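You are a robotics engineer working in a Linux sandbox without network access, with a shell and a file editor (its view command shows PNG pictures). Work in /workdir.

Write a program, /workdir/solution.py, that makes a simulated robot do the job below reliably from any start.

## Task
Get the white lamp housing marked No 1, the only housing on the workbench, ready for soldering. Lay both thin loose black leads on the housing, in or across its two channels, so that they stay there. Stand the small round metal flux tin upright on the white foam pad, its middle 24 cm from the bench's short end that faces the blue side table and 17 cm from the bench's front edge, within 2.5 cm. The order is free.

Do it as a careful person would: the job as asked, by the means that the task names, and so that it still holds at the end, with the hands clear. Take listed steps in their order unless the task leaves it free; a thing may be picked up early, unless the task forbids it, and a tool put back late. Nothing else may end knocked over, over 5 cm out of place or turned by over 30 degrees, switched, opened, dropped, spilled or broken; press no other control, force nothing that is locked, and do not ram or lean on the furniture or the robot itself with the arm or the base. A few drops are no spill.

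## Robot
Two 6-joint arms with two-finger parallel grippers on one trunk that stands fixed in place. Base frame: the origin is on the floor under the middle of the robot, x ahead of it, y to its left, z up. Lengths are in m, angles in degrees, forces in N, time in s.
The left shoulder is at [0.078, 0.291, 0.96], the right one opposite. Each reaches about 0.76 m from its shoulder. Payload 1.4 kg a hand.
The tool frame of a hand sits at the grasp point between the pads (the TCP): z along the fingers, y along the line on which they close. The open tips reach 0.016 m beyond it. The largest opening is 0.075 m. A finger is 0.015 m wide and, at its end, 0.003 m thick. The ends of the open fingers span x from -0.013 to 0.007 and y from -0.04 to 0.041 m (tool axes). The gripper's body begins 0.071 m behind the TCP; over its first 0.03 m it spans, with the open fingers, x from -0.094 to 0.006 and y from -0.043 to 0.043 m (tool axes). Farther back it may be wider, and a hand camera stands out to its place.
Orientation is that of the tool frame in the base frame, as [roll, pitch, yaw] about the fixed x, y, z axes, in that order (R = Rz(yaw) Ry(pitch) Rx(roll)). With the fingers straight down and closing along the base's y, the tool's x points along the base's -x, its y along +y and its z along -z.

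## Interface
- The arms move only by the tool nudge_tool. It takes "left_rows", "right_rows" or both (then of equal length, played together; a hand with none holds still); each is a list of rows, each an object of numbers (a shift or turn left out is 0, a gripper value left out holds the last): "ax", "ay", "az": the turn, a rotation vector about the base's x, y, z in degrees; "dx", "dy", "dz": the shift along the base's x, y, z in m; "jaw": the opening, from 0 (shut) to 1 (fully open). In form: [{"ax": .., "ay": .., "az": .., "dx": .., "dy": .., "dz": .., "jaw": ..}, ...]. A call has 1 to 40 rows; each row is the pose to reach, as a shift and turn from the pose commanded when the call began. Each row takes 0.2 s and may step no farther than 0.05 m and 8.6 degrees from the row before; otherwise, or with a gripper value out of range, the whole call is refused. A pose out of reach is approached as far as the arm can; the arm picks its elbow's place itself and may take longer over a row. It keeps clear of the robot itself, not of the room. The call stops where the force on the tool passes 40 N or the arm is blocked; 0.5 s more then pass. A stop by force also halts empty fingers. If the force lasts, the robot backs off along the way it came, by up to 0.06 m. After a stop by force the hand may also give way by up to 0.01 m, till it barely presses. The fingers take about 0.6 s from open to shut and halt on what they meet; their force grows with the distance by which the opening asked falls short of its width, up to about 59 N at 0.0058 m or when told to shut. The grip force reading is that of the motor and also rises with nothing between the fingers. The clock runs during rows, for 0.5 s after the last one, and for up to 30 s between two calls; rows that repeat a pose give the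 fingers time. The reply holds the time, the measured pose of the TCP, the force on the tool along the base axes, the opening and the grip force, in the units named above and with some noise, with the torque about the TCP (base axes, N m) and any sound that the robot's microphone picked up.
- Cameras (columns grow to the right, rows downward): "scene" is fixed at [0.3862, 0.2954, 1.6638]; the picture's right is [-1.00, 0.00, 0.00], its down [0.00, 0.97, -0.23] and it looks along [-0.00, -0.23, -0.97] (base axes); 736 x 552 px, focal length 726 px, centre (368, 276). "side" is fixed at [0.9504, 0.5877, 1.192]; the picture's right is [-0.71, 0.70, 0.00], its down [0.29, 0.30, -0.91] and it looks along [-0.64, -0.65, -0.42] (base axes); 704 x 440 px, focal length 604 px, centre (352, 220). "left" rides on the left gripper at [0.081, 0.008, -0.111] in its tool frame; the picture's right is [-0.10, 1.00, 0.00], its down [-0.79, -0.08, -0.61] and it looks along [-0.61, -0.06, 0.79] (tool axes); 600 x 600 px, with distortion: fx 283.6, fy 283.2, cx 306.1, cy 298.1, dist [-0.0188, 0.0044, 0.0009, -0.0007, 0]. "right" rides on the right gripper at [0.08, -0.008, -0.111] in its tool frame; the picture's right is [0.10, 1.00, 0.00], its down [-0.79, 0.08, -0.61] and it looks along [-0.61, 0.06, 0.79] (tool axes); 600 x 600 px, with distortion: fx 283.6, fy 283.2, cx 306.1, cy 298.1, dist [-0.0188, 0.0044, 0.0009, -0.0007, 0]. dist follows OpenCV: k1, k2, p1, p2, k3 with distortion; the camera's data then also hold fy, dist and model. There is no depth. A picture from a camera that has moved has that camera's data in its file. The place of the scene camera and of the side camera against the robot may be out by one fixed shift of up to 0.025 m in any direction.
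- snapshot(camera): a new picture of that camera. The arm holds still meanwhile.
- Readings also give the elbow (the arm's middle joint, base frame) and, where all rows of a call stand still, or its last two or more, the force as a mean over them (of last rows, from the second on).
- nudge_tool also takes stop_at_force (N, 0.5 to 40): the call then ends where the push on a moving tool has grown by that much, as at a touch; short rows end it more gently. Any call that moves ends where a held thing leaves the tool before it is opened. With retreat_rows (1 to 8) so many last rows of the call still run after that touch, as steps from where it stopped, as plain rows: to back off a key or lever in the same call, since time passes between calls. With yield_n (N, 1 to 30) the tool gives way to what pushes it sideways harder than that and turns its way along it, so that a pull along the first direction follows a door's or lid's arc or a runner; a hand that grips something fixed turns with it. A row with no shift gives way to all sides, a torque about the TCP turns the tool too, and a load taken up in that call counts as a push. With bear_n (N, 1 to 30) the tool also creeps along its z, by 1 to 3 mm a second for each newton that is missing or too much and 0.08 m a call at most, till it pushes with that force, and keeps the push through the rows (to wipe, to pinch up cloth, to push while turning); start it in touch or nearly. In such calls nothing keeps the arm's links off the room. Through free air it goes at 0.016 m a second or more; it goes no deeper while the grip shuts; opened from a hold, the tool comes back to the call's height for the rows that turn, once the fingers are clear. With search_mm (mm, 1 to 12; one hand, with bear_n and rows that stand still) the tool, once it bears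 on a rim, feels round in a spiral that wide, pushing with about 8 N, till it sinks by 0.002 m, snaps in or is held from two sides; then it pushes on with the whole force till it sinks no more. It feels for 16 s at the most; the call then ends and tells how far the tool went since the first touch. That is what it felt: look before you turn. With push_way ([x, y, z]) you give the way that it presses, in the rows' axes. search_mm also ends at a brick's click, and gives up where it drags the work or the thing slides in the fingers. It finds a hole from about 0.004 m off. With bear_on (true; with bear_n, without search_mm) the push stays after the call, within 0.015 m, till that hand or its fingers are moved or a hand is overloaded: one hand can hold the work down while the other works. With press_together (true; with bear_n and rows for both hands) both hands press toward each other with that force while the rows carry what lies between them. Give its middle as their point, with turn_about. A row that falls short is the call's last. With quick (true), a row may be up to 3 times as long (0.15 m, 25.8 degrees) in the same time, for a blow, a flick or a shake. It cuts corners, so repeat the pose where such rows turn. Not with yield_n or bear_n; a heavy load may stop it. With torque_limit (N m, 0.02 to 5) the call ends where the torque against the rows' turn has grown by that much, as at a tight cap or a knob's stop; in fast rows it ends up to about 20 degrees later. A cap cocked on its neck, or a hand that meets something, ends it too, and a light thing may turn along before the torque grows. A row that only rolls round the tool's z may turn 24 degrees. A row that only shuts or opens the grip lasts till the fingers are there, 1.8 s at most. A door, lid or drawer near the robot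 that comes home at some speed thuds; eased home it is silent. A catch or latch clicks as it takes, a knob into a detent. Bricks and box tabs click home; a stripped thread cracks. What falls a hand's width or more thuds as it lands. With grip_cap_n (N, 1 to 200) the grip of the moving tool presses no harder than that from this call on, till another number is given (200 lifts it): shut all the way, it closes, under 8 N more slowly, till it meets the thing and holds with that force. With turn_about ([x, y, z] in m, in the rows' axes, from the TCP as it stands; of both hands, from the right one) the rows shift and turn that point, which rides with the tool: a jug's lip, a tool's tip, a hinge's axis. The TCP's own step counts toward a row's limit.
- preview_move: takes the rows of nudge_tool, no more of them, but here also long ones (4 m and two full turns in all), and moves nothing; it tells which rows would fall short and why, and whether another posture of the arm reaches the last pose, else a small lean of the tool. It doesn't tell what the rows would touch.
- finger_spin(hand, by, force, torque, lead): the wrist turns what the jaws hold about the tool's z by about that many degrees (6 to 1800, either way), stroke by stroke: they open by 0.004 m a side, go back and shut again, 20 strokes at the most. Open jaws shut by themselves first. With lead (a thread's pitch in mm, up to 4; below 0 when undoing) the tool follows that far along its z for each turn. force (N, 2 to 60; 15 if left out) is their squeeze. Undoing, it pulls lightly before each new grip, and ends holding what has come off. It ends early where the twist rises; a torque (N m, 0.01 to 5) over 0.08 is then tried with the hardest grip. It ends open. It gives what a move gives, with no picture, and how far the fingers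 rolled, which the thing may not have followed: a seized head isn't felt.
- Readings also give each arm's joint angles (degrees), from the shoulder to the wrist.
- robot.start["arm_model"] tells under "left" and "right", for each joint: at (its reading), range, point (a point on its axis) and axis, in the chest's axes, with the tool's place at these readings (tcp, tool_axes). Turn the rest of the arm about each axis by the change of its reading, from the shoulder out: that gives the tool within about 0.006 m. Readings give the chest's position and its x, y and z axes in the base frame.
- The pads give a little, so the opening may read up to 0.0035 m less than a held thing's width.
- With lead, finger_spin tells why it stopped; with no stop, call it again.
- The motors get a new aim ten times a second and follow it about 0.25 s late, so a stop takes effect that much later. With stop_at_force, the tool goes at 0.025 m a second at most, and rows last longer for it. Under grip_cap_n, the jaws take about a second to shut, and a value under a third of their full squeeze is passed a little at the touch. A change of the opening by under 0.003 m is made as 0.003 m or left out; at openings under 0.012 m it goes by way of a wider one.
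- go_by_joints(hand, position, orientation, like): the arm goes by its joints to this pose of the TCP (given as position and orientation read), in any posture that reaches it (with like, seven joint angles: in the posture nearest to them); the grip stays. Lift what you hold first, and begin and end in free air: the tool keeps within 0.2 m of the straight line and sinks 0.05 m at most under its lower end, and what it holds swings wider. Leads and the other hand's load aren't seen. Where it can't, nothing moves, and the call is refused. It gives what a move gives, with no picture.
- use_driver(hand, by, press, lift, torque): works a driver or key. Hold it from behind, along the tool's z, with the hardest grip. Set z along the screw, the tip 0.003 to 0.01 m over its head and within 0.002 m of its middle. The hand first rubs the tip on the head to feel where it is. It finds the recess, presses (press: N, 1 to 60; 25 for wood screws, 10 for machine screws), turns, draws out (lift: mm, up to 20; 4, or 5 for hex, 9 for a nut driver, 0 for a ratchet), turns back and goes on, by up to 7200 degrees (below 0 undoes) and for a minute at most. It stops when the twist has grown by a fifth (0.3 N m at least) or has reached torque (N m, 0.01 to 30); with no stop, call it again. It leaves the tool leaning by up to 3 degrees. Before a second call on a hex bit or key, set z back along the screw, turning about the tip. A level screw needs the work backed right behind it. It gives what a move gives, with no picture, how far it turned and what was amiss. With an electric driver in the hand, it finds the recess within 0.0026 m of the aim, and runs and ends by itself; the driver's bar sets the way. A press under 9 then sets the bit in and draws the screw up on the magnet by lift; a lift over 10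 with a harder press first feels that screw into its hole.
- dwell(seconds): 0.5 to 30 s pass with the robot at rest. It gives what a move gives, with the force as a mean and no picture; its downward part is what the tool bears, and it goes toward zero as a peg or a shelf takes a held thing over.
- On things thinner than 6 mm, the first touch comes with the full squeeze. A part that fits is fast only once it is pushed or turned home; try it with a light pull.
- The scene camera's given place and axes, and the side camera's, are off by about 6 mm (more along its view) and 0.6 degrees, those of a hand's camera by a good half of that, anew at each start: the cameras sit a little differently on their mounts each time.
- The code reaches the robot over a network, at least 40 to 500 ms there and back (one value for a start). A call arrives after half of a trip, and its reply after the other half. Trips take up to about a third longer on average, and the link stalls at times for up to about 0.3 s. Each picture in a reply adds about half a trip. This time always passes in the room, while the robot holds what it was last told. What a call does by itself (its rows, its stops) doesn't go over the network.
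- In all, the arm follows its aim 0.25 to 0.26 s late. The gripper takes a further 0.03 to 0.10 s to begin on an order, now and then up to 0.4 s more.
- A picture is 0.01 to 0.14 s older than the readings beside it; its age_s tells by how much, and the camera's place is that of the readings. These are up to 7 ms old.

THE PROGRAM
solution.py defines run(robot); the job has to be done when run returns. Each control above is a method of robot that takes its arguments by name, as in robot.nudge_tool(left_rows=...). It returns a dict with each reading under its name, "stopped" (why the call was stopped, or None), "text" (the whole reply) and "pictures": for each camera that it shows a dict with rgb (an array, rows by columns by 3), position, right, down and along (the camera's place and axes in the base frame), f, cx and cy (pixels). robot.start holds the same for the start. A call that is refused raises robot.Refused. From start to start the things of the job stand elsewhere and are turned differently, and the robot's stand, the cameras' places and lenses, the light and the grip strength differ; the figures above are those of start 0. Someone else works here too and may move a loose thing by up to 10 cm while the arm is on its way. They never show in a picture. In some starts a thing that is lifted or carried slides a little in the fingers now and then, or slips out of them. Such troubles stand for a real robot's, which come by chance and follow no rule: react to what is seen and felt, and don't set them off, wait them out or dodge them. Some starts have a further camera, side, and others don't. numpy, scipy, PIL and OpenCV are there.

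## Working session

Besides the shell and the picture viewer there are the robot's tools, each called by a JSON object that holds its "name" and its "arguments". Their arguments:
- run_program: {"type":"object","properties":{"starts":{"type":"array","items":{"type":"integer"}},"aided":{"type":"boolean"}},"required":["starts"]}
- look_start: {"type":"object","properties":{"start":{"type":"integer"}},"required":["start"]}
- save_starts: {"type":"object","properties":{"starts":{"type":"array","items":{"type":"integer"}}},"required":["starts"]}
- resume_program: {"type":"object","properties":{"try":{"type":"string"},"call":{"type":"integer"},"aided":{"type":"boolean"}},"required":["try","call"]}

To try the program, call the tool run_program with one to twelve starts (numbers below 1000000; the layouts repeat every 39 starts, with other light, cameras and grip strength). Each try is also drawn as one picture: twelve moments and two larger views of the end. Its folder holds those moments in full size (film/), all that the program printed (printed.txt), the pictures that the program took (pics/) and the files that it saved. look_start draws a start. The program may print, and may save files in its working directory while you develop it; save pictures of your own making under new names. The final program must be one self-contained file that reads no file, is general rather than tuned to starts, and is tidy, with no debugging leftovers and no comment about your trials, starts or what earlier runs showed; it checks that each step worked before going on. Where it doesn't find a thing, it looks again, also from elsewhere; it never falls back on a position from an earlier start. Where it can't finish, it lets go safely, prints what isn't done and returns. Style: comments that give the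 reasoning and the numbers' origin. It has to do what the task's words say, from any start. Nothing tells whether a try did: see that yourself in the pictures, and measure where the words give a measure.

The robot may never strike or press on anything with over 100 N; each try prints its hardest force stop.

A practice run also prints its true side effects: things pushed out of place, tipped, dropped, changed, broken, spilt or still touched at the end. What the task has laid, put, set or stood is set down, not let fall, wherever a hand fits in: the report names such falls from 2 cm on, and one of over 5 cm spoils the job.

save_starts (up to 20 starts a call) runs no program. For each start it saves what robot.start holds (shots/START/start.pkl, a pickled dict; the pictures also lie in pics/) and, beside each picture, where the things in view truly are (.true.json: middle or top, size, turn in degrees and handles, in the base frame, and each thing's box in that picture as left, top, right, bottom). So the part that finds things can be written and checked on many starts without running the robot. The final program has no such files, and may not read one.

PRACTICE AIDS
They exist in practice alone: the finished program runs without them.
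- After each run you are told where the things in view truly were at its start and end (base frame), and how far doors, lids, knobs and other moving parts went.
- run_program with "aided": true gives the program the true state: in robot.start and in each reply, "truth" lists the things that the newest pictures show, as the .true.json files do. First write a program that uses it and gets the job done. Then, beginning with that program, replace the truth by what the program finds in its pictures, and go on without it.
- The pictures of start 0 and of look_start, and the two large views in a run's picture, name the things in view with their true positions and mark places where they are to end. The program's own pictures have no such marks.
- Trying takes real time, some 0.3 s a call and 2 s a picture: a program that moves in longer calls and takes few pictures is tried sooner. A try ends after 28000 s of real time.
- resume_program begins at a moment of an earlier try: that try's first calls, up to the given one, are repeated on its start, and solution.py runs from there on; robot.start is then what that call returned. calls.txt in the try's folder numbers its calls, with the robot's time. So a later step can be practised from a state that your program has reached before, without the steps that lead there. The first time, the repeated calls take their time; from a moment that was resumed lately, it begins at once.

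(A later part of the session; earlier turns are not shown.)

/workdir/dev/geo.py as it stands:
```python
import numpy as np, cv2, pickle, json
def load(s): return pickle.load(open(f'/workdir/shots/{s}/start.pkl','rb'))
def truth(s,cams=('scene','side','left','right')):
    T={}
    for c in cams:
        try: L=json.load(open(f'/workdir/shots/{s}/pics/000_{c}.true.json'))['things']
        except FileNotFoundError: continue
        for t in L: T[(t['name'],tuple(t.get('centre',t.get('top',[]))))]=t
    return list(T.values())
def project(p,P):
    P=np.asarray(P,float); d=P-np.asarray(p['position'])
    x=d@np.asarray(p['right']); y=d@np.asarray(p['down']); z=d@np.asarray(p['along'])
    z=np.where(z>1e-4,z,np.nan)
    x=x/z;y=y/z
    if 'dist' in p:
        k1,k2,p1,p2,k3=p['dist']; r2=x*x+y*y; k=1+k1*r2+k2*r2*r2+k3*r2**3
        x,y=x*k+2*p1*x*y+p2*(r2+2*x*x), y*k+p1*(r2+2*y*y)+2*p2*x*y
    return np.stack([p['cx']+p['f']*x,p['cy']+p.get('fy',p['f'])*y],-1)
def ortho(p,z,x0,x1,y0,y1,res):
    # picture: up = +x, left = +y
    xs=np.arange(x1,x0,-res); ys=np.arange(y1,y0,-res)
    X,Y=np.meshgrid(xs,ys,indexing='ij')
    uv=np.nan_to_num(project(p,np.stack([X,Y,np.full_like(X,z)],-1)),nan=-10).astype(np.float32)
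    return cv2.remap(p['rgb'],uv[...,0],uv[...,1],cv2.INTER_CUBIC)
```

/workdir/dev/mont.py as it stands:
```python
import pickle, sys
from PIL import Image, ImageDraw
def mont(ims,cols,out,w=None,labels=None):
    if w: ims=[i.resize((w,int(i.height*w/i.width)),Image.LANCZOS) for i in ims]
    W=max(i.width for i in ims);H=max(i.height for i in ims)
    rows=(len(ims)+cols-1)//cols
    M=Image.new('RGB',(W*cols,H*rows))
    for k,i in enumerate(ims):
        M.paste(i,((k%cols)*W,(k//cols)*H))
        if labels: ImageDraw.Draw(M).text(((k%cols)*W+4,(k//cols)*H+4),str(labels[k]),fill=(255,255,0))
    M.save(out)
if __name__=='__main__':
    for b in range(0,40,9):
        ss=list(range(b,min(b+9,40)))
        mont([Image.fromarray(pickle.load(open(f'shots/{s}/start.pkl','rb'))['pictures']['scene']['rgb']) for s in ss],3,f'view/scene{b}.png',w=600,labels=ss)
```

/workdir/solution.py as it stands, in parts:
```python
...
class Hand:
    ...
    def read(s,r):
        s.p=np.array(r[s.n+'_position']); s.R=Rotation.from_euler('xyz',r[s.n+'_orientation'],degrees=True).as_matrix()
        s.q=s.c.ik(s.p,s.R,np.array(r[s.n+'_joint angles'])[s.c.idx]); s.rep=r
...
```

View /workdir/view/a.png

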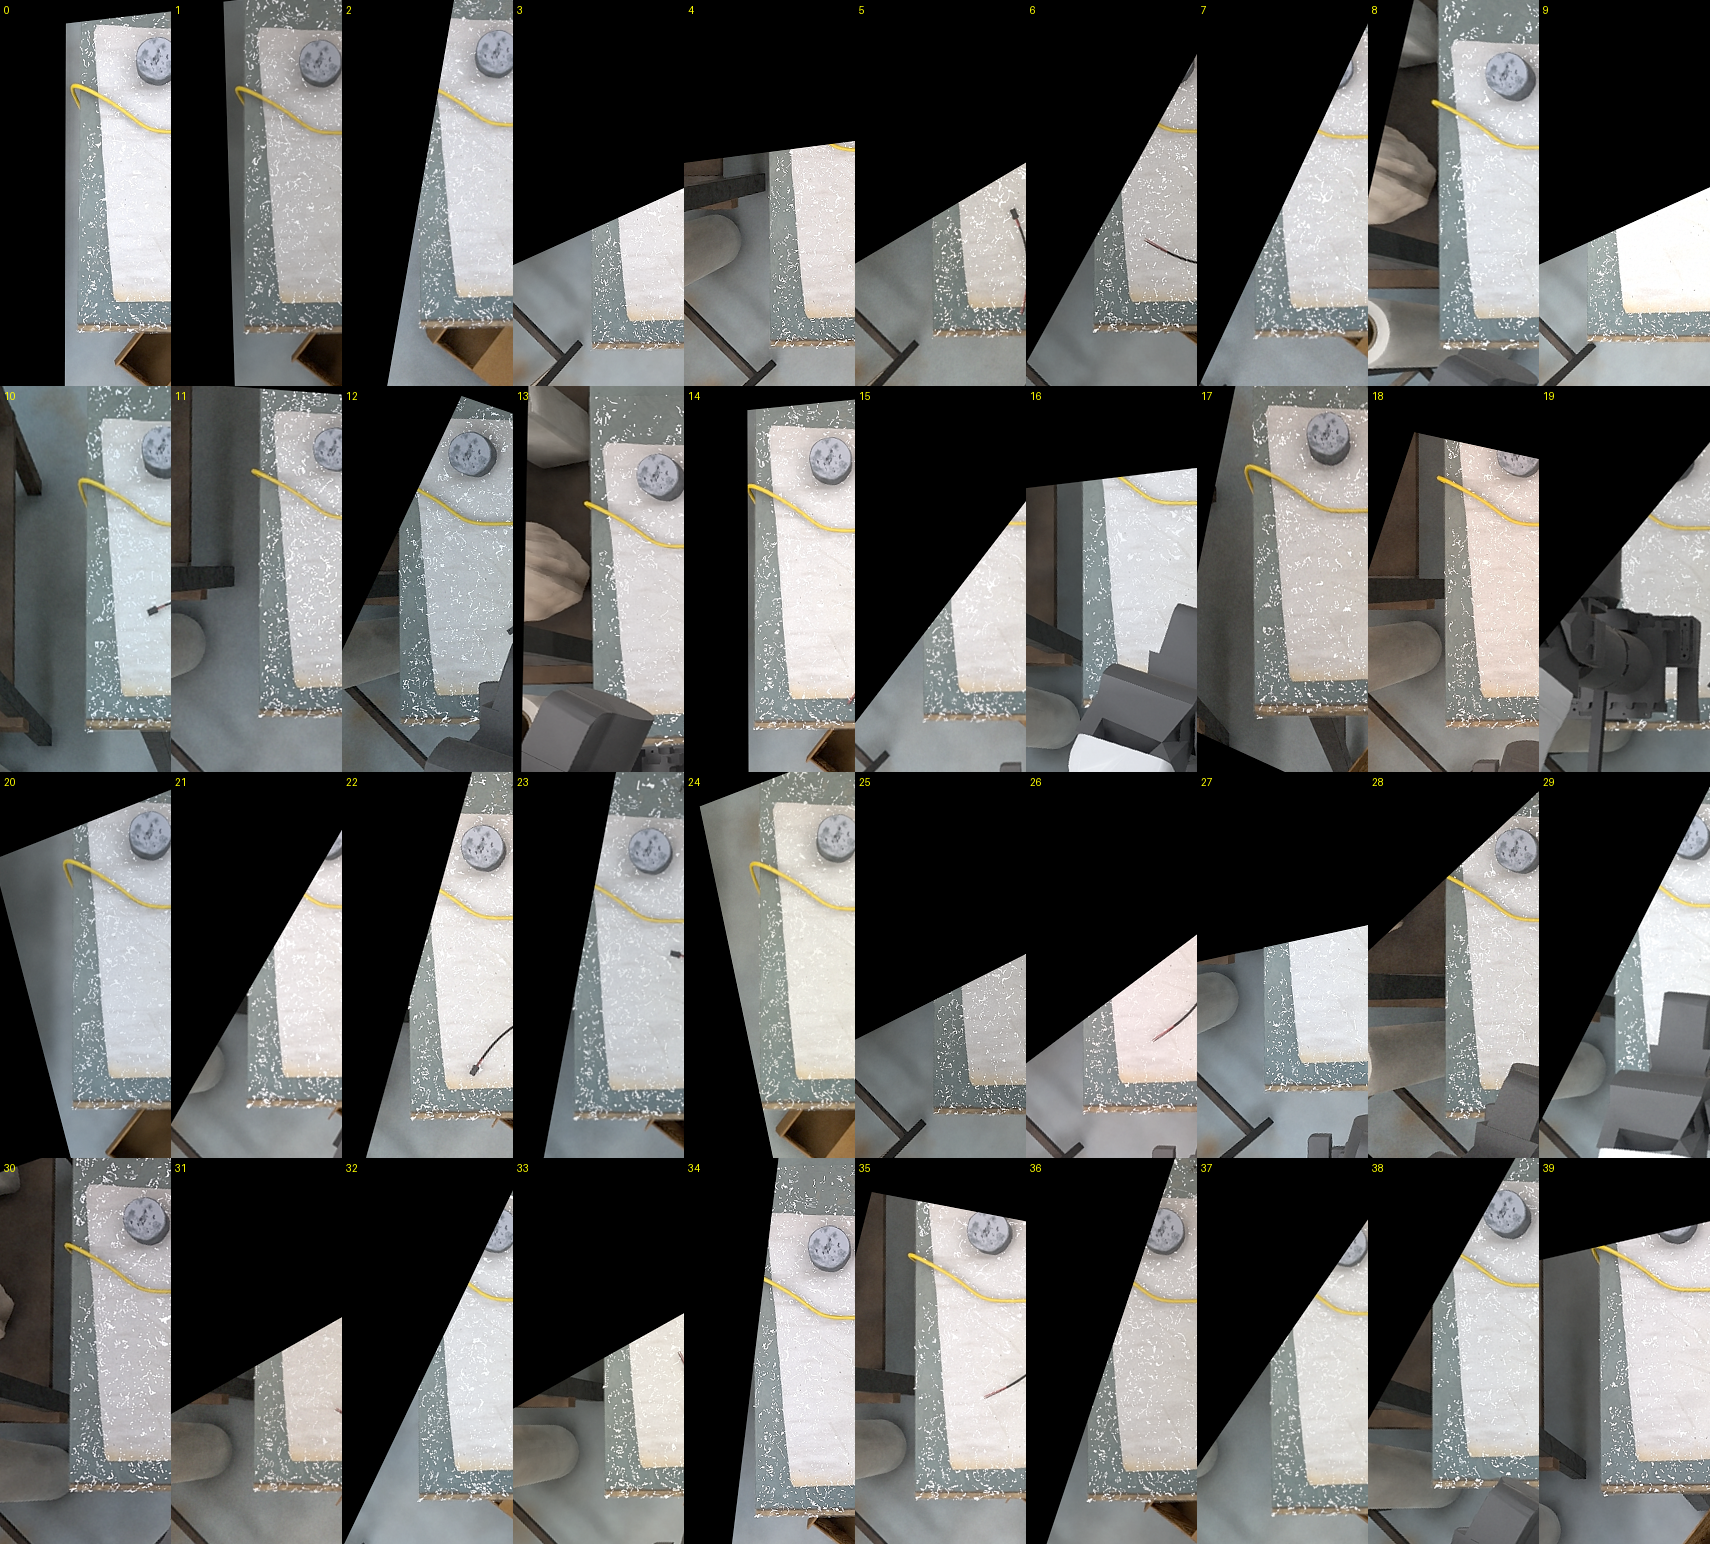

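```bash
mkdir -p /workdir/src; cd /workdir; cat > src/a_base.py <<'E'
import itertools

import cv2
import numpy as np
from scipy import ndimage
from scipy.spatial import cKDTree
from scipy.spatial.transform import Rotation

UP = np.array([0.0, 0.0, 1.0])
BENCH_Z = 0.760
PAD_Z = 0.762
HOUSING_Z = 0.812
FLANGE = np.array([0.0705, 0.050])
GASKET = np.array([0.0615, 0.0158])
CHANNEL = np.array([0.0585, 0.0125])
CHANNEL_OFFSET = 0.023
WORK_AREA = np.array([[0.25, -0.35], [0.90, 0.58]])


def turn(axis, degrees):
    """Rotation matrices about one axis, for an angle or an array of angles."""
    vector = np.radians(degrees)[..., None] * np.asarray(axis, float)
    return Rotation.from_rotvec(vector.reshape(-1, 3)).as_matrix().reshape(vector.shape + (3,))


def heading(degrees):
    angle = np.radians(degrees)
    return np.stack([np.cos(angle), np.sin(angle), 0 * angle], -1)


def bearing(vector):
    return np.degrees(np.arctan2(vector[..., 1], vector[..., 0]))


def at_height(xy, z):
    xy = np.asarray(xy, float)[..., :2]
    return np.concatenate([xy, np.broadcast_to(z, xy.shape[:-1])[..., None]], -1)


def polyline(corners, step=0.004):
    corners = np.asarray(corners, float)
    return np.vstack([np.linspace(a, b, int(np.linalg.norm(b - a) / step) + 2)
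                      for a, b in zip(corners, corners[1:])])


def climb(score, start, spread, rounds=14, size=300):
    """Maximise score (rows of parameters -> values) by sampling round the best rows so far."""
    rng = np.random.default_rng(0)
    spread = np.asarray(spread, float)
    best = start + spread * rng.normal(size=(4 * size, len(spread)))
    values = score(best)
    for k in range(rounds):
        keep = np.argsort(-values)[:size // 10]
        best, values = best[keep], values[keep]
        a, b, c = best[rng.integers(len(best), size=(3, size))]
        trial = a + 0.6 * (b - c) + 0.3 * 0.8 ** k * spread * rng.normal(size=a.shape)
        best, values = np.vstack([best, trial]), np.r_[values, score(trial)]
    return best[values.argmax()], values.max()


class View:
    """One picture with the geometry of its camera."""

    def __init__(self, picture, shift=0.0):
        self.rgb = picture["rgb"].astype(np.float32)
        self.position = np.array(picture["position"]) + shift
        self.axes = np.array([picture["right"], picture["down"], picture["along"]])
        self.focal = np.array([picture["f"], picture.get("fy", picture["f"])])
        self.centre = np.array([picture["cx"], picture["cy"]])
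        self.dist = picture.get("dist", np.zeros(5))
        self.hidden = np.zeros(self.rgb.shape[:2], np.float32)

    def project(self, points):
        local = (points - self.position) @ self.axes.T
        depth = np.maximum(local[..., 2], 1e-3)
        x, y = np.clip(local[..., 0] / depth, -2, 2), np.clip(local[..., 1] / depth, -2, 2)
        k1, k2, p1, p2, k3 = self.dist
        r2 = x * x + y * y
        gain = 1 + r2 * (k1 + r2 * (k2 + r2 * k3))
        return self.centre + self.focal * np.stack([x * gain + 2 * p1 * x * y + p2 * (r2 + 2 * x * x),
                                                    y * gain + p1 * (r2 + 2 * y * y) + 2 * p2 * x * y], -1)

    def shade(self, blur=0.6):
        """Log brightness, in which contrasts don't depend on the light."""
        return np.log(cv2.GaussianBlur(self.rgb.mean(2), (0, 0), blur) + 10)


def lookup(image, pixels, outside=0.0):
    """Bilinear samples of an image at an array of (column, row) pairs."""
    grid = pixels.reshape(-1, pixels.shape[-2], 2).astype(np.float32)
    values = cv2.remap(image, grid, None, cv2.INTER_LINEAR, borderValue=(outside,) * 4)
    return values.reshape(pixels.shape[:-1] + image.shape[2:])


class Chart:
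    """A view redrawn from straight above on a level plane: rows along x, columns along y."""

    def __init__(self, view, z, area=WORK_AREA, pitch=0.001):
        self.low, self.pitch, self.z = np.asarray(area[0])[:2], pitch, z
        axes = [np.arange(area[0][k], area[1][k], pitch) for k in (0, 1)]
        self.xy = np.stack(np.meshgrid(*axes, indexing="ij"), -1)
        pixels = view.project(at_height(self.xy, z))
        self.rgb = lookup(view.rgb, pixels)
        self.seen = lookup(view.hidden, pixels, 1.0) < 0.01
        self.matt = cv2.morphologyEx(self.rgb, cv2.MORPH_OPEN, self.disc(0.003))
        bright = self.matt[self.seen] if self.seen.any() else np.ones((1, 3))
        self.white = np.median(bright[bright[:, 1] >= np.percentile(bright[:, 1], 85)], axis=0)

    def disc(self, radius):
        return cv2.getStructuringElement(cv2.MORPH_ELLIPSE, (2 * round(radius / self.pitch) + 1,) * 2)

    def tone(self, image):
        """Log colour against the white of the pad, free of exposure and colour cast."""
        return np.log((image + 8) / (self.white + 8)).astype(np.float32)

    def at(self, image, points):
        return lookup(image.astype(np.float32), ((points[..., :2] - self.low) / self.pitch)[..., ::-1])
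E
cat > src/b_see.py <<'E'


def find_bench(view):
    """The front corner at the short end, and the directions from it into the bench."""
    chart = Chart(view, BENCH_Z)
    tone = cv2.GaussianBlur(chart.tone(chart.matt), (0, 0), 1.0)
    brown = np.where(chart.seen & (tone[..., 1] < -0.35), tone[..., 0] - tone[..., 2], np.nan)
    middle = WORK_AREA.mean(0)
    depth, run = np.arange(-0.33, 0.0, 0.001), np.arange(-0.46, 0.46, 0.002)

    def strip(angle):
        grid = middle + depth[:, None, None] * heading(angle)[:2] + run[:, None] * heading(angle + 90)[:2]
        band = chart.at(brown, grid)
        ridge = band - np.maximum(np.roll(band, 9, 0), np.roll(band, -9, 0))
        return np.clip(np.nan_to_num(ridge), 0, 0.25) / 0.25, grid

    angle = max(np.arange(-15.0, 15.1, 1.0), key=lambda a: strip(a)[0].sum(1).max())
    angle = max(angle + np.arange(-0.75, 0.8, 0.25), key=lambda a: strip(a)[0].sum(1).max())
    ridge, grid = strip(angle)
    row = ndimage.gaussian_filter1d(ridge.sum(1), 2).argmax()
    if ridge[row].sum() * 0.002 < 0.10:
        return None
    inward, along = heading(angle)[:2], heading(angle + 90)[:2]
    band = grid[row] + np.arange(0.008, 0.14, 0.002)[:, None, None] * inward
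    colour = chart.at(tone, band)
    plain = (chart.at(chart.seen, band) > 0.99)
    pad = ndimage.binary_opening(plain & (colour[..., 1] > -0.3), np.ones((15, 40)))
    if not pad.any():
        return None
    pad = ndimage.binary_dilation(pad, iterations=3)
    plain &= ~pad
    glint = chart.at(cv2.blur(np.float32(chart.tone(chart.rgb)[..., 1] - tone[..., 1] > 0.3), (2, 2)), band)

    def step(values, width):
        """What each place along the edge has just before it, less what it has just after."""
        kernel = np.r_[np.ones(width), 0, -np.ones(width)] / width
        return ndimage.correlate1d(values, kernel, axis=min(1, values.ndim - 1))

    usable = ndimage.minimum_filter1d(plain, 7, axis=1)
    count = usable.sum(0) + 10
    change = np.linalg.norm(step(np.stack([colour[..., 1], 4 * (colour[..., 0] - colour[..., 1]),
                                           4 * (colour[..., 2] - colour[..., 1])], -1), 3), axis=-1)
    cues = np.array([(np.minimum(change / 0.3, 1) * usable).sum(0) / count,
                     np.clip(step((glint * plain).sum(0) / (plain.sum(0) + 10), 8) / 0.1, 0, 1),
                     np.clip(step(ridge[row - 2:row + 3].max(0), 12) / 0.7, 0, 1)])
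    pad_end = np.flatnonzero(pad.any(0))[-1]
    total = cues.sum(0) * (run > run[pad_end] - 0.01) * (usable.sum(0) > 8)
    column = total.argmax()
    find_bench.dbg = cues[:, column], ridge[row].sum() * 0.002, angle, np.where(np.abs(run-run[column])>0.015,total,0).max()
    if total[column] < 0.8:
        return None
    return grid[row, column] - 0.0045 * inward, inward, -along


def housing_pattern(a, b):
    """Log brightness of the housing's top at a along it and b across; nan beside it."""
    local = np.abs(np.stack([a, np.abs(b) - CHANNEL_OFFSET], -1))
    value = np.where((local < GASKET + 0.001).all(-1), -1.0, 0.0)
    return np.where((np.abs(a) < FLANGE[0]) & (np.abs(b) < FLANGE[1]), value, np.nan)


def placed(points, poses):
    """Model points under many poses: rows of x, y, z, yaw and two tilts (degrees)."""
    R = Rotation.from_euler("zxy", poses[:, 3:6], degrees=True).as_matrix()
    return poses[:, None, :3] + points @ R.transpose(0, 2, 1)


def find_housing(view, area=WORK_AREA, tilt=0.0):
    """The middle of the housing's top as x, y, z, yaw of its long side and two tilts."""
    chart = Chart(view, HOUSING_Z, area, 0.002)
    tone = np.clip(chart.tone(chart.rgb)[..., 1], -0.8, -0.2) + 0.5
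    tone = np.where(chart.seen, tone, 0).astype(np.float32)
    u, v = np.meshgrid(*[np.arange(-44, 45) * chart.pitch] * 2, indexing="ij")
    best = (-1.0,)
    for yaw in range(0, 180, 5):
        c, s = heading(yaw)[:2]
        pattern = housing_pattern(u * c + v * s, v * c - u * s)
        kernel = np.nan_to_num(pattern - np.nanmean(pattern))
        match = cv2.filter2D(tone, -1, kernel / np.abs(kernel).sum(), borderType=cv2.BORDER_CONSTANT)
        best = max(best, (match.max(), yaw, match.argmax()))
    start = np.r_[chart.xy.reshape(-1, 2)[best[2]], HOUSING_Z, best[1], 0, 0]

    def outline(grow):
        corners = np.array([[1, 1], [1, -1], [-1, -1], [-1, 1], [1, 1]])
        line = polyline(corners * GASKET, 0.008)
        line = line + grow * np.sign(line) * (np.abs(line) > GASKET - 1e-6)
        return at_height(np.vstack([line + [0, CHANNEL_OFFSET], line - [0, CHANNEL_OFFSET]]), 0.0)

    points, shade = np.vstack([outline(0), outline(0.003), outline(-0.0022)]), view.shade()

    def score(poses):
        line, outer, inner = np.split(lookup(shade, view.project(placed(points, poses))), 3, axis=1)
        return (np.tanh(outer - line) + np.tanh(inner - line)).mean(1) / 2

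    pose, value = climb(score, start, [0.002, 0.002, 0.012, 1.5, tilt, tilt], rounds=20)
    find_housing.dbg = best[0], value
    return pose if best[0] > 0.1 and value > 0.12 else None
E
cat > dev/lib.py <<'E'
import glob,sys,types,pickle,json,time
import numpy as np, cv2
sys.path.insert(0,'/workdir/dev')
from geo import load,truth
from mont import mont
from PIL import Image
np.set_printoptions(precision=3,suppress=True,linewidth=200)
def source(): return ''.join(open(f).read() for f in sorted(glob.glob('/workdir/src/[a-y]_*.py')))
open('/tmp/sol_dev.py','w').write(source()); sys.path.insert(0,'/tmp')
import sol_dev as S
def pic(path):
    j=json.load(open(path[:-4]+'.json')); j['rgb']=np.array(Image.open(path).convert('RGB')); return j
def off(s):
    h=[t for t in truth(s%39 if s>39 else s) if t['name']=='lamp housing'][0]['centre']; return np.round(np.array(h[:2])-[.444,-.05],2)
def g8(x,g=0.8): return (255*np.clip(x/255.,0,1)**g).astype(np.uint8)
E
cat > /tmp/a.py <<'E'
import sys; sys.path.insert(0,'dev')
from lib import *
P=[(s,load(s)['pictures']['scene']) for s in range(40)]+[(s,pic(sorted(glob.glob(f'runs/009_start{s}/pics/*scene.png'))[-1])) for s in (17,8,5)]
for s,p in P:
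    t=time.time(); v=S.View(p); S.find_bench.dbg=None; b=S.find_bench(v); t1=time.time(); h=S.find_housing(v); o=off(s)
    print(s,None if b is None else ((b[0]-o-[.394,.406])*1000).round(0),S.find_bench.dbg and np.r_[S.find_bench.dbg].round(2),'|',None if h is None else np.r_[(h[:3]-np.r_[o,0]-[.444,-.05,.812])*1000,h[3]].round(1),np.round(S.find_housing.dbg,2),round(t1-t,1),round(time.time()-t1,1))
E
cat runs/009_start5/pics/*scene.json | head -c 700; python3 /tmp/a.py
```

```text
{"position": [0.6411, 0.2443, 1.6313], "right": [-0.5096, 0.8604, 0.0], "down": [0.7864, 0.4658, -0.4057], "along": [-0.3491, -0.2067, -0.914], "f": 646.6, "cx": 368.0, "cy": 276.0, "age_s": 0.091}{"position": [0.6411, 0.2443, 1.6313], "right": [-0.5096, 0.8604, 0.0], "down": [0.7864, 0.4658, -0.4057], "along": [-0.3491, -0.2067, -0.914], "f": 646.6, "cx": 368.0, "cy": 276.0, "age_s": 0.103}0 [  9. -11.] [ 0.44  1.    1.    0.25 -0.5   0.58] | [  7.5  -8.  -10.6  91.5] [0.13 0.21] 0.6 0.8
1 [10. -3.] [ 0.67  1.    1.    0.2  -0.5   0.73] | [ 9.9 -3.6 -8.6 91.8] [0.17 0.29] 0.5 0.8
2 [ 14. -11.] [0.53 0.93 0.41 0.34 0.75 0.58] | [ 21.9 -13.7  -2.7  92.4] [0.16 0.23] 0.4 0.7
3 [-13. -11.] [0.59 0.99 1.   0.58 0.   1.15] | [-22.1 -12.4 -29.   92. ] [0.15 0.34] 0.4 0.8
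4 [ -9. -23.] [0.5  1.   1.   0.5  0.   1.07] | [-13.1 -18.9 -21.4  92.3] [0.15 0.41] 0.4 0.8
5 [  5. -11.] [0.57 1.   1.   0.59 0.   1.05] | [ -1.7 -12.9 -23.4  92.3] [0.15 0.23] 0.4 0.7
6 [10.  4.] [ 0.53  1.    1.    0.32 -0.25  1.49] | [  7.3   0.4 -12.9  91.2] [0.18 0.32] 0.4 0.8
7 [ 3. 17.] [0.36 1.   1.   0.42 0.   0.94] | [  1.    0.1 -16.3  91.8] [0.16 0.19] 0.5 0.8
8 [-12.  -6.] [ 0.83  0.56  1.    0.22 -0.5   1.7 ] | [-11.6  -3.9  -6.4  91.6] [0.12 0.27] 0.4 0.8
9 [-2. 29.] [ 0.47  0.82  1.    0.59 -0.75  1.  ] | [-8.1 24.9 -5.4 91.4] [0.18 0.31] 0.5 0.8
10 [ -6. -23.] [0.86 1.   1.   0.51 0.   1.05] | [ -3.4 -19.5   3.3  91.5] [0.18 0.26] 0.4 0.8
11 [ 11. -24.] [ 0.56  1.    1.    0.4  -0.25  1.1 ] | [  8.6 -22.9 -11.9  91.6] [0.16 0.26] 0.4 0.8
12 [-1. 16.] [0.81 1.   1.   0.45 0.25 1.57] | [ 1.9 15.8 -3.9 92.1] [0.18 0.41] 0.4 0.7
13 [-29. -20.] [0.6  0.23 0.   0.23 1.25 0.59] | [ 35.2 -51.4 -69.4  92.9] [0.1  0.26] 0.4 0.8
14 [-5. -3.] [0.71 0.66 1.   0.26 0.   0.54] | [ -4.1   2.  -13.9  91.3] [0.18 0.34] 0.5 0.8
15 [5. 2.] [ 0.57  0.99  1.    0.53 -0.25  0.63] | [ -0.7   0.5 -23.7  91.7] [0.13 0.18] 0.4 0.8
16 [24. 19.] [ 0.87  0.54  0.79  0.26 -0.25  0.87] | [22.9 15.5  2.7 91.4] [0.19 0.36] 0.4 0.8
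17 [13. 16.] [0.86 1.   1.   0.62 0.25 1.1 ] | [18.1 15.   2.6 92.3] [0.17 0.29] 0.5 0.7
18 [ -2. -11.] [0.77 1.   1.   0.49 0.   1.23] | [  1.6 -14.3   5.3  92.2] [0.15 0.37] 0.4 0.7
19 [-8.  9.] [0.42 0.17 1.   0.24 0.   1.19] | [-6.1 17.9 -5.2 91.6] [0.13 0.22] 0.4 0.6
20 [ 3. -3.] [0.57 1.   1.   0.31 0.   0.87] | [  5.4  -5.1 -11.1  91.7] [0.16 0.24] 0.4 0.6
21 [ 6. -9.] [ 0.72  0.99  1.    0.24 -0.75  0.79] | [ 1.  -9.4 -6.7 91. ] [0.18 0.21] 0.4 0.5
22 [-14.   1.] [0.73 1.   1.   0.41 0.75 1.09] | [-7.   2.9 -2.9 92.2] [0.18 0.34] 0.3 0.5
23 [-12.  12.] [ 0.59  1.    1.    0.36 -0.25  0.72] | [-14.3  13.4 -18.2  91.3] [0.16 0.18] 0.3 0.5
24 [  1. -10.] [0.48 0.78 1.   0.41 0.25 0.7 ] | [  5.1 -11.8 -16.2  91.9] [0.16 0.24] 0.3 0.5
25 [ -1. -10.] [ 0.57  1.    1.    0.4  -0.75  1.37] | [ -6.6 -15.1  -3.3  91.6] [0.2  0.35] 0.4 0.5
26 [-4. 16.] [0.51 1.   1.   0.5  0.25 0.96] | [-0.1 12.2 -1.6 92. ] [0.15 0.27] 0.3 0.5
27 [25.  2.] [0.62 0.91 1.   0.52 0.25 1.27] | [ 21.4  -5.  -30.6  92.4] [0.13 0.35] 0.3 0.6
28 [-11. -11.] [0.83 0.97 1.   0.32 0.   1.34] | [-12.6  -6.3 -16.6  91.8] [0.14 0.35] 0.4 0.6
29 [  6. -12.] [0.69 0.67 0.   0.2  0.25 0.76] | [  9.9  -1.9 -17.3  92. ] [0.16 0.24] 0.4 0.6
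30 [8. 1.] [ 0.87  1.    1.    0.28 -0.5   1.12] | [  5.6   2.  -13.   91.3] [0.12 0.25] 0.4 0.8
31 [  7. -19.] [ 0.7   1.    1.    0.36 -0.75  1.11] | [  2.6 -19.6   4.2  90.8] [0.16 0.27] 0.4 0.8
32 [ -6. -10.] [0.6  1.   1.   0.44 0.25 0.72] | [ -4.8 -14.4 -14.9  92.1] [0.15 0.24] 0.5 0.8
33 [ -2. -30.] [0.73 1.   1.   0.39 0.25 1.23] | [  0.8 -25.7 -14.1  92. ] [0.15 0.29] 0.4 0.8
34 [-23.  -1.] [0.67 1.   1.   0.41 0.   1.37] | [-23.   -0.  -14.8  92.4] [0.17 0.38] 0.5 0.8
35 [-3. 11.] [0.79 1.   1.   0.4  0.   1.29] | [ -4.   17.  -16.3  91.8] [0.14 0.33] 0.4 0.8
36 [-5. 11.] [0.48 1.   1.   0.37 0.   0.89] | [-4.2 12.1 -7.8 91.8] [0.17 0.28] 0.5 0.8
37 [-25.  -7.] [0.57 0.9  1.   0.45 0.5  0.84] | [-20.   -7.9  -6.4  92.4] [0.14 0.21] 0.4 0.7
38 [13.  3.] [0.79 0.96 1.   0.19 0.   1.14] | [13.7  6.3 -3.  91.9] [0.14 0.37] 0.4 0.8
39 [ 7. 10.] [ 0.86  0.92  1.    0.28 -0.25  1.11] | [10.9 11.2 -2.3 92.6] [0.14 0.36] 0.5 0.8
17 [13. 16.] [0.87 1.   1.   0.69 0.25 1.01] | [18.3 14.8  2.1 92.3] [0.18 0.29] 0.5 0.8
8 [-13.  -5.] [0.87 0.52 1.   0.28 0.   1.58] | [-11.3   0.9  -7.2  92.1] [0.16 0.36] 0.4 0.8
5 [  5. -11.] [0.62 1.   1.   0.61 0.   1.31] | [ -2.7  -0.5 -25.5  92.1] [0.15 0.23] 0.5 0.8
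```

```bash
cd /workdir; cat > /tmp/a.py <<'E'
import sys; sys.path.insert(0,'dev')
from lib import *
from PIL import ImageDraw
P=[(s,load(s)['pictures']['scene']) for s in (5,27,17)]+[(s,pic(sorted(glob.glob(f'runs/009_start{s}/pics/*scene.png'))[-1])) for s in (5,)]
P+=[(s,load(s)['pictures'][c]) for s,c in ((2,'right'),(3,'right'),(7,'right'),(12,'right'))]
ims=[]
for s,p in P:
    v=S.View(p); o=off(s); c=o+[.444,-.05]
    h=S.find_housing(v,[c-0.15,c+0.15],0 if 'dist' not in p else 3); print(s,h,S.find_housing.dbg)
    if h is None: continue
    a,b=np.meshgrid(np.arange(-.08,.08,.0003),np.arange(-.056,.056,.0003))
    im=S.lookup(v.rgb,v.project(S.placed(np.stack([a,b,0*a],-1).reshape(-1,3),h[None])[0].reshape(a.shape+(3,))))
    im=Image.fromarray(g8(im)); d=ImageDraw.Draw(im)
    for sg in (-1,1):
        d.rectangle([(.08-S.GASKET[0])/.0003,(.056+sg*.023-S.GASKET[1])/.0003,(.08+S.GASKET[0])/.0003,(.056+sg*.023+S.GASKET[1])/.0003],outline='red')
    ims.append(im)
mont(ims,3,'view/a.png')
E
python3 /tmp/a.py
```

```text
5 [ 0.392 -0.013  0.789 92.299  0.     0.   ] (np.float32(0.13495465), np.float32(0.22548558))
27 [ 0.465 -0.055  0.781 92.371  0.     0.   ] (np.float32(0.1266419), np.float32(0.34720317))
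17 [ 0.462 -0.035  0.815 92.298  0.     0.   ] (np.float32(0.16974412), np.float32(0.28692472))
5 [ 0.391 -0.001  0.787 92.086  0.     0.   ] (np.float32(0.1370913), np.float32(0.23423204))
2 [ 0.496 -0.103  0.795 92.574 -2.229 -3.719] (np.float32(0.11064201), np.float32(0.14613055))
3 [ 0.444 -0.044  0.802 93.987 -1.399 -4.321] (np.float32(0.16104455), np.float32(0.24736767))
7 [ 0.401  0.002  0.805 93.537 -1.666 -6.175] (np.float32(0.12061438), np.float32(0.18838468))
12 [  0.41    0.006   0.795  87.776   0.816 -11.51 ] (np.float32(0.1145303), np.float32(0.16237968))
```

View /workdir/view/a.png

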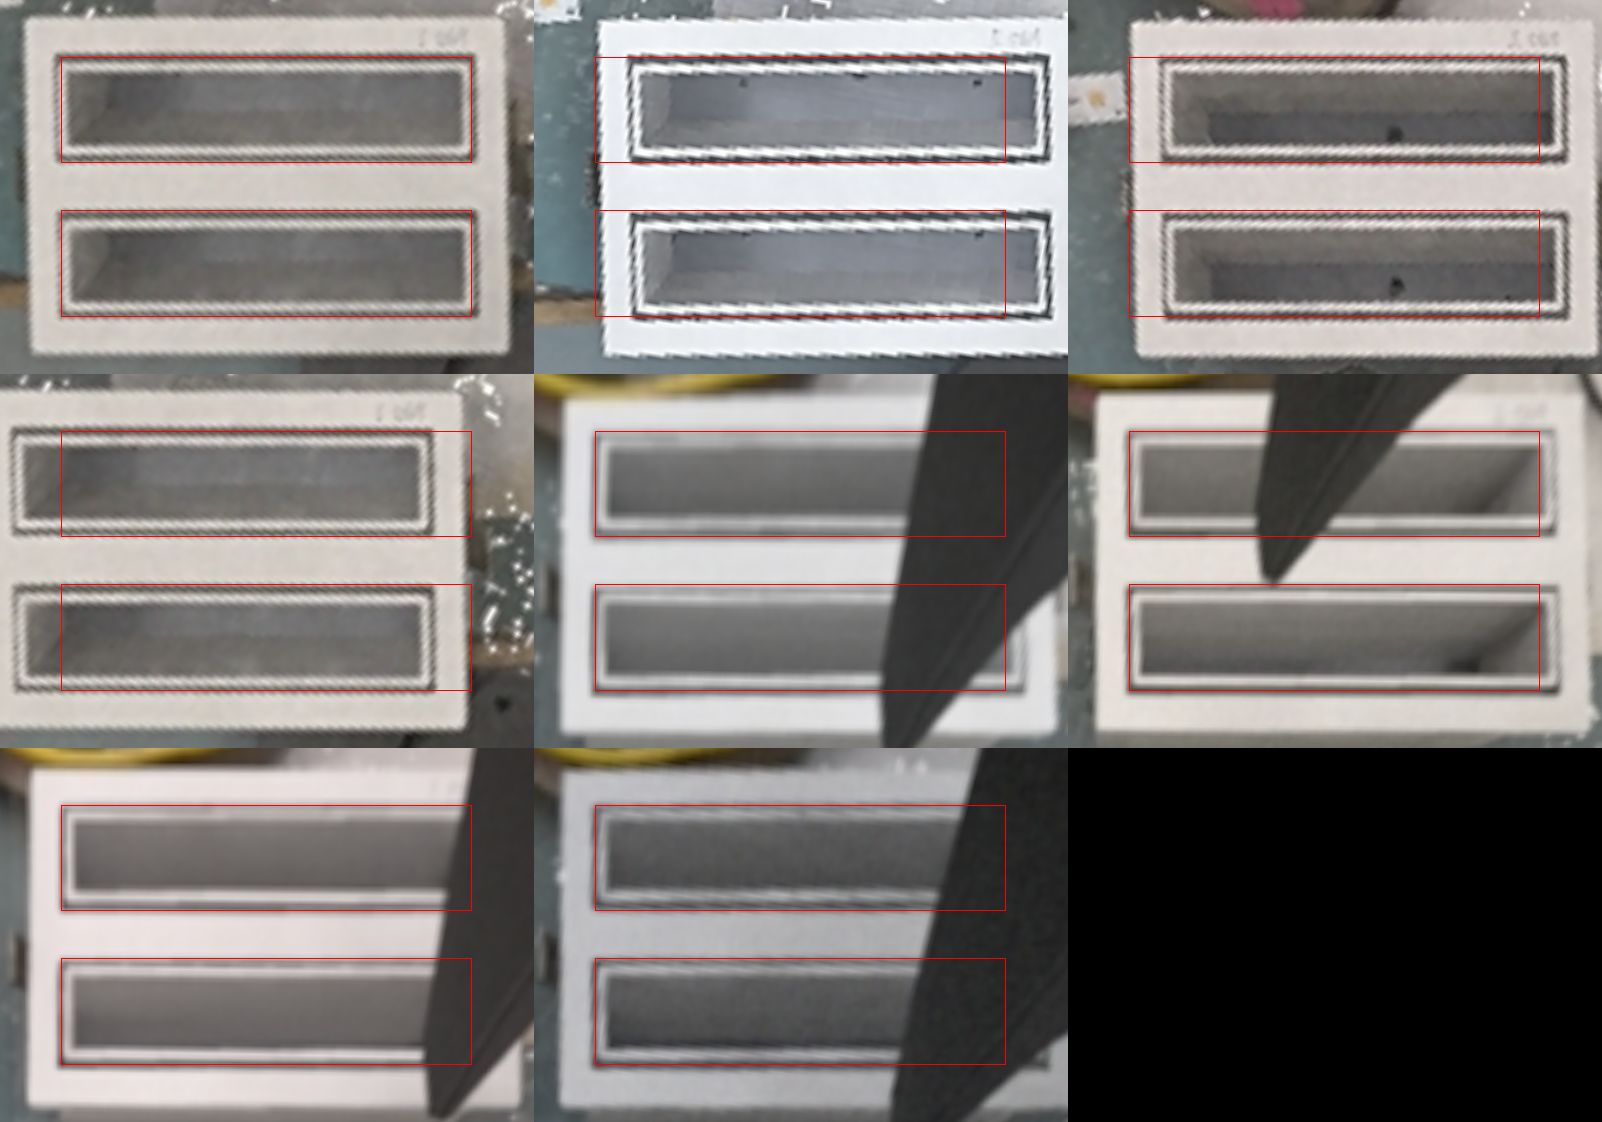

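```bash
cd /workdir; python3 - <<'E'
import re
s=open('src/a_base.py').read()
s=s.replace("FLANGE = np.array([0.0705, 0.050])","FLANGE = np.array([0.0722, 0.050])").replace("GASKET = np.array([0.0615, 0.0158])","GASKET = np.array([0.0629, 0.0157])").replace("CHANNEL = np.array([0.0585, 0.0125])\n","").replace("HOUSING_Z = 0.812","HOUSING_Z = 0.811")
open('src/a_base.py','w').write(s)
s=open('src/b_see.py').read()
i=s.index("    def outline(grow):")
s=s[:i]+'''    def frame(half, grow, offsets=(CHANNEL_OFFSET, -CHANNEL_OFFSET)):
        t, one = np.linspace(-0.8, 0.8, 9), np.ones(9)
        side = np.vstack([np.c_[t * half[0], one * (half[1] + grow)], np.c_[one * (half[0] + grow), t * half[1]]])
        return at_height(np.vstack([sign * side + [0, offset] for offset in offsets for sign in (1, -1)]), 0.0)

    def fit(pairs, blur, start, spread):
        light, dark = (np.vstack(points) for points in zip(*pairs))
        shade = view.shade(blur)

        def score(poses):
            a, b = (lookup(shade, view.project(placed(points, poses))) for points in (light, dark))
            return np.tanh(2 * (a - b)).mean(1)

        return climb(score, start, spread, size=200)

    broad = [(frame(GASKET, 0.004), frame(GASKET, -0.006)), (frame(FLANGE, -0.002, [0]), frame(FLANGE, 0.002, [0]))]
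    fine = [(frame(GASKET, 0.003), frame(GASKET, 0)), (frame(GASKET, -0.0022), frame(GASKET, 0)),
            (frame(GASKET, -0.0022), frame(GASKET, -0.005))]
    spread = np.array([0.004, 0.004, 0.012, 2.0, tilt, tilt])
    pose, value = fit(broad, 2.0, start, spread)
    pose, value = fit(broad + fine, 0.6, pose, spread * [0.4, 0.4, 0.7, 0.5, 0.5, 0.5])
    find_housing.dbg = best[0], value
    return pose if best[0] > 0.1 and value > 0.12 else None
'''
open('src/b_see.py','w').write(s)
E
python3 /tmp/a.py; cat > /tmp/b.py <<'E'
import sys; sys.path.insert(0,'dev')
from lib import *
P=[(s,load(s)['pictures']['scene']) for s in range(40)]+[(s,pic(sorted(glob.glob(f'runs/009_start{s}/pics/*scene.png'))[-1])) for s in (17,8,5)]
R=[]
for s,p in P:
    v=S.View(p); h=S.find_housing(v); o=off(s)
    if h is None: print(s,None); continue
    v2=S.View(p,np.array([0,0,S.HOUSING_Z-h[2]])); b=S.find_bench(v2); g=b[0]+0.17*b[1]+0.24*b[2]
    uv=v2.project(np.r_[g,0.785]); R.append(np.r_[(g-h[:2]-[.120,.216])*1000,(h[:3]-np.r_[o,0]-[.444,-.05,.811])*1000,h[3],S.find_housing.dbg[1]])
    print(s,R[-1].round(2),min(uv[0],736-uv[0],uv[1],552-uv[1]).round())
print(np.median(R,0),np.std(R,0))
E
python3 /tmp/b.py
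```

```text
5 [ 0.391 -0.015  0.784 91.77   0.     0.   ] (np.float32(0.1217707), np.float32(0.5677979))
27 [ 0.464 -0.045  0.776 91.973  0.     0.   ] (np.float32(0.11558136), np.float32(0.6622265))
17 [ 0.474 -0.034  0.786 91.857  0.     0.   ] (np.float32(0.16027586), np.float32(0.5133446))
5 [ 0.391 -0.015  0.783 91.762  0.     0.   ] (np.float32(0.12569045), np.float32(0.56822026))
2 [ 0.492 -0.102  0.8   93.174 -1.325 -2.332] (np.float32(0.10905763), np.float32(0.39630443))
3 [ 0.441 -0.044  0.806 94.033 -1.197 -3.123] (np.float32(0.1561569), np.float32(0.5278264))
7 [ 0.389  0.003  0.82  93.211 -2.295 -1.657] (np.float32(0.12228436), np.float32(0.40940514))
12 [ 0.39   0.006  0.82  88.597  1.806 -3.375] (np.float32(0.112855725), np.float32(0.39232293))
0 [  0.76   1.34   7.27 -12.3  -10.96  90.76   0.35] 217.0
1 [ -2.57   6.96  10.29  -7.95 -19.4   91.69   0.58] 215.0
2 [ -5.17   8.67  21.77 -16.94  -6.39  91.83   0.51] 201.0
3 [ -2.4   11.57 -24.1  -14.57 -34.56  91.86   0.64] 87.0
4 [ -2.84   8.26 -15.66 -21.26 -30.46  92.27   0.69] 113.0
5 [ -1.59  11.76  -2.91 -14.76 -27.37  91.77   0.57] 96.0
6 [ -0.84  11.15   6.6   -2.13 -22.44  91.37   0.61] 135.0
7 [ -1.46  10.42  -0.04  10.58 -20.09  91.47   0.5 ] 139.0
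8 [ -1.98  -2.58 -12.1   -0.63  -4.26  92.18   0.41] 219.0
9 [ 1.57  5.03 -9.38 23.57 -9.08 91.31  0.64] 64.0
10 [ -4.72   0.88   1.22 -23.88  -9.35  91.42   0.53] 212.0
11 [ -0.96   6.04   6.6  -25.01 -25.33  91.59   0.55] 166.0
12 [ -2.85   7.41   0.35  15.59 -13.59  92.12   0.71] 191.0Traceback (most recent call last):
  File "/tmp/b.py", line 8, in <module>
    v2=S.View(p,np.array([0,0,S.HOUSING_Z-h[2]])); b=S.find_bench(v2); g=b[0]+0.17*b[1]+0.24*b[2]
                                                                         ~^^^
TypeError: 'NoneType' object is not subscriptable
```

```bash
cd /workdir; sed -i 's/FLANGE = np.array(\[0.0722, 0.050\])/FLANGE = np.array([0.0709, 0.0491])/; s/GASKET = np.array(\[0.0629, 0.0157\])/GASKET = np.array([0.0618, 0.0154])/; s/CHANNEL_OFFSET = 0.023/CHANNEL_OFFSET = 0.0226/' src/a_base.py; sed -i 's/b=S.find_bench(v2); g=/b=S.find_bench(v2)\n    if b is None: print(s,"no bench"); continue\n    g=/' /tmp/b.py; python3 /tmp/b.py
```

```text
0 [ 1.96 -7.25  6.03 -5.71  4.95 90.83  0.36] 215.0
1 [-1.98 -2.74  9.68 -2.24 -2.89 91.69  0.59] 220.0
2 [-4.03 -0.21 21.63 -8.05  9.07 91.85  0.52] 204.0
3 [ -1.71   3.07 -18.79 -10.07 -18.79  91.77   0.65] 86.0
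4 [ -2.02   0.67 -11.48 -17.67 -14.95  92.24   0.7 ] 111.0
5 [ -1.02   3.07   1.52 -10.07 -12.12  91.75   0.58] 96.0
6 [-0.16  3.69  7.9   1.33 -7.33 91.38  0.62] 136.0
7 [-0.76  1.27  2.26 15.73 -4.42 91.52  0.51] 141.0
8 [ -1.63 -13.19 -13.57  -4.02  17.71  92.17   0.42] 222.0
9 [ 2.02 -2.55 -4.88 27.09  5.85 91.3   0.65] 64.0
10 [ -3.97  -6.44  -4.53 -18.56   7.49  91.39   0.54] 211.0
11 [  0.02  -3.19   9.7  -21.8   -2.59  91.59   0.56] 164.0
12 [-3.54  0.54  3.01 15.93  1.76 92.23  0.71] 189.0
13 no bench
14 [-1.34 -4.42 -4.16  3.42 -8.14 91.56  0.63] 210.0
15 [  0.16  -1.7    1.8    4.53 -10.55  91.38   0.5 ] 126.0
16 [-0.96  0.98 22.75 15.75  4.89 91.54  0.62] 115.0
17 [-5.72 -1.35 22.91 20.38 -8.54 91.84  0.52] 235.0
18 [ -1.86  -1.22   2.36 -13.78   9.3   92.12   0.69] 144.0
19 [  0.84 -16.65  -8.34  15.65  20.21  91.91   0.41] 136.0
20 [-0.85  0.53  4.77 -3.5  -5.67 91.46  0.52] 211.0
21 [ 1.84 -2.7   1.19 -8.19  1.29 90.99  0.53] 140.0
22 [-2.64 -0.17 -7.33  3.43  1.2  92.35  0.64] 168.0
23 [  0.8    0.07 -14.16  14.71 -12.16  91.26   0.51] 154.0
24 [-2.64  0.61  4.73 -9.43 -9.92 91.48  0.51] 234.0
25 [  1.52  -1.22  -3.88 -12.95   6.28  91.37   0.68] 84.0
26 [-1.75  0.89  2.25 14.11  9.83 91.6   0.6 ] 90.0
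27 [ -1.52   0.43  23.02   8.57 -20.15  91.96   0.67] 69.0
28 [ -2.81   1.21 -11.89  -6.32 -11.98  91.98   0.65] 232.0
29 [ -3.72  -5.84   9.81  -1.18 -10.56  91.81   0.57] 157.0
30 [ 0.32 -3.3   5.61  2.35 -0.1  91.47  0.4 ] 234.0
31 [  1.8   -4.54   2.72 -18.37  11.56  90.64   0.58] 94.0
32 [-3.22  2.71 -2.67 -9.86 -1.61 91.6   0.55] 161.0
33 [ -1.67  -2.37   1.17 -24.63  -7.93  91.71   0.6 ] 102.0
34 [ -1.31  -2.11 -23.19   1.11 -10.    92.23   0.66] 195.0
35 [ -0.3   -2.7   -4.13  17.55 -11.59  91.84   0.63] 158.0
36 [-2.61 -2.42 -3.94 13.56 -1.82 91.54  0.6 ] 165.0
37 [ -3.81   0.57 -19.29  -6.01   2.15  92.05   0.53] 162.0
38 [-0.83 -3.2  13.33  6.2   2.7  91.98  0.55] 170.0
39 [-4.54 -4.7  10.3  11.72  1.99 92.81  0.54] 139.0
17 [-5.91 -1.24 23.11 20.27 -8.9  91.92  0.52] 235.0
8 [ -1.99  -3.45 -11.51   0.45  -2.62  92.14   0.64] 218.0
5 [ -0.99   3.12   1.49 -10.12 -12.37  91.81   0.58] 96.0
[-1.579 -1.298  1.657 -0.364 -2.609 91.731  0.577] [ 1.971  3.94  11.547 12.874  9.296  0.409  0.082]
```

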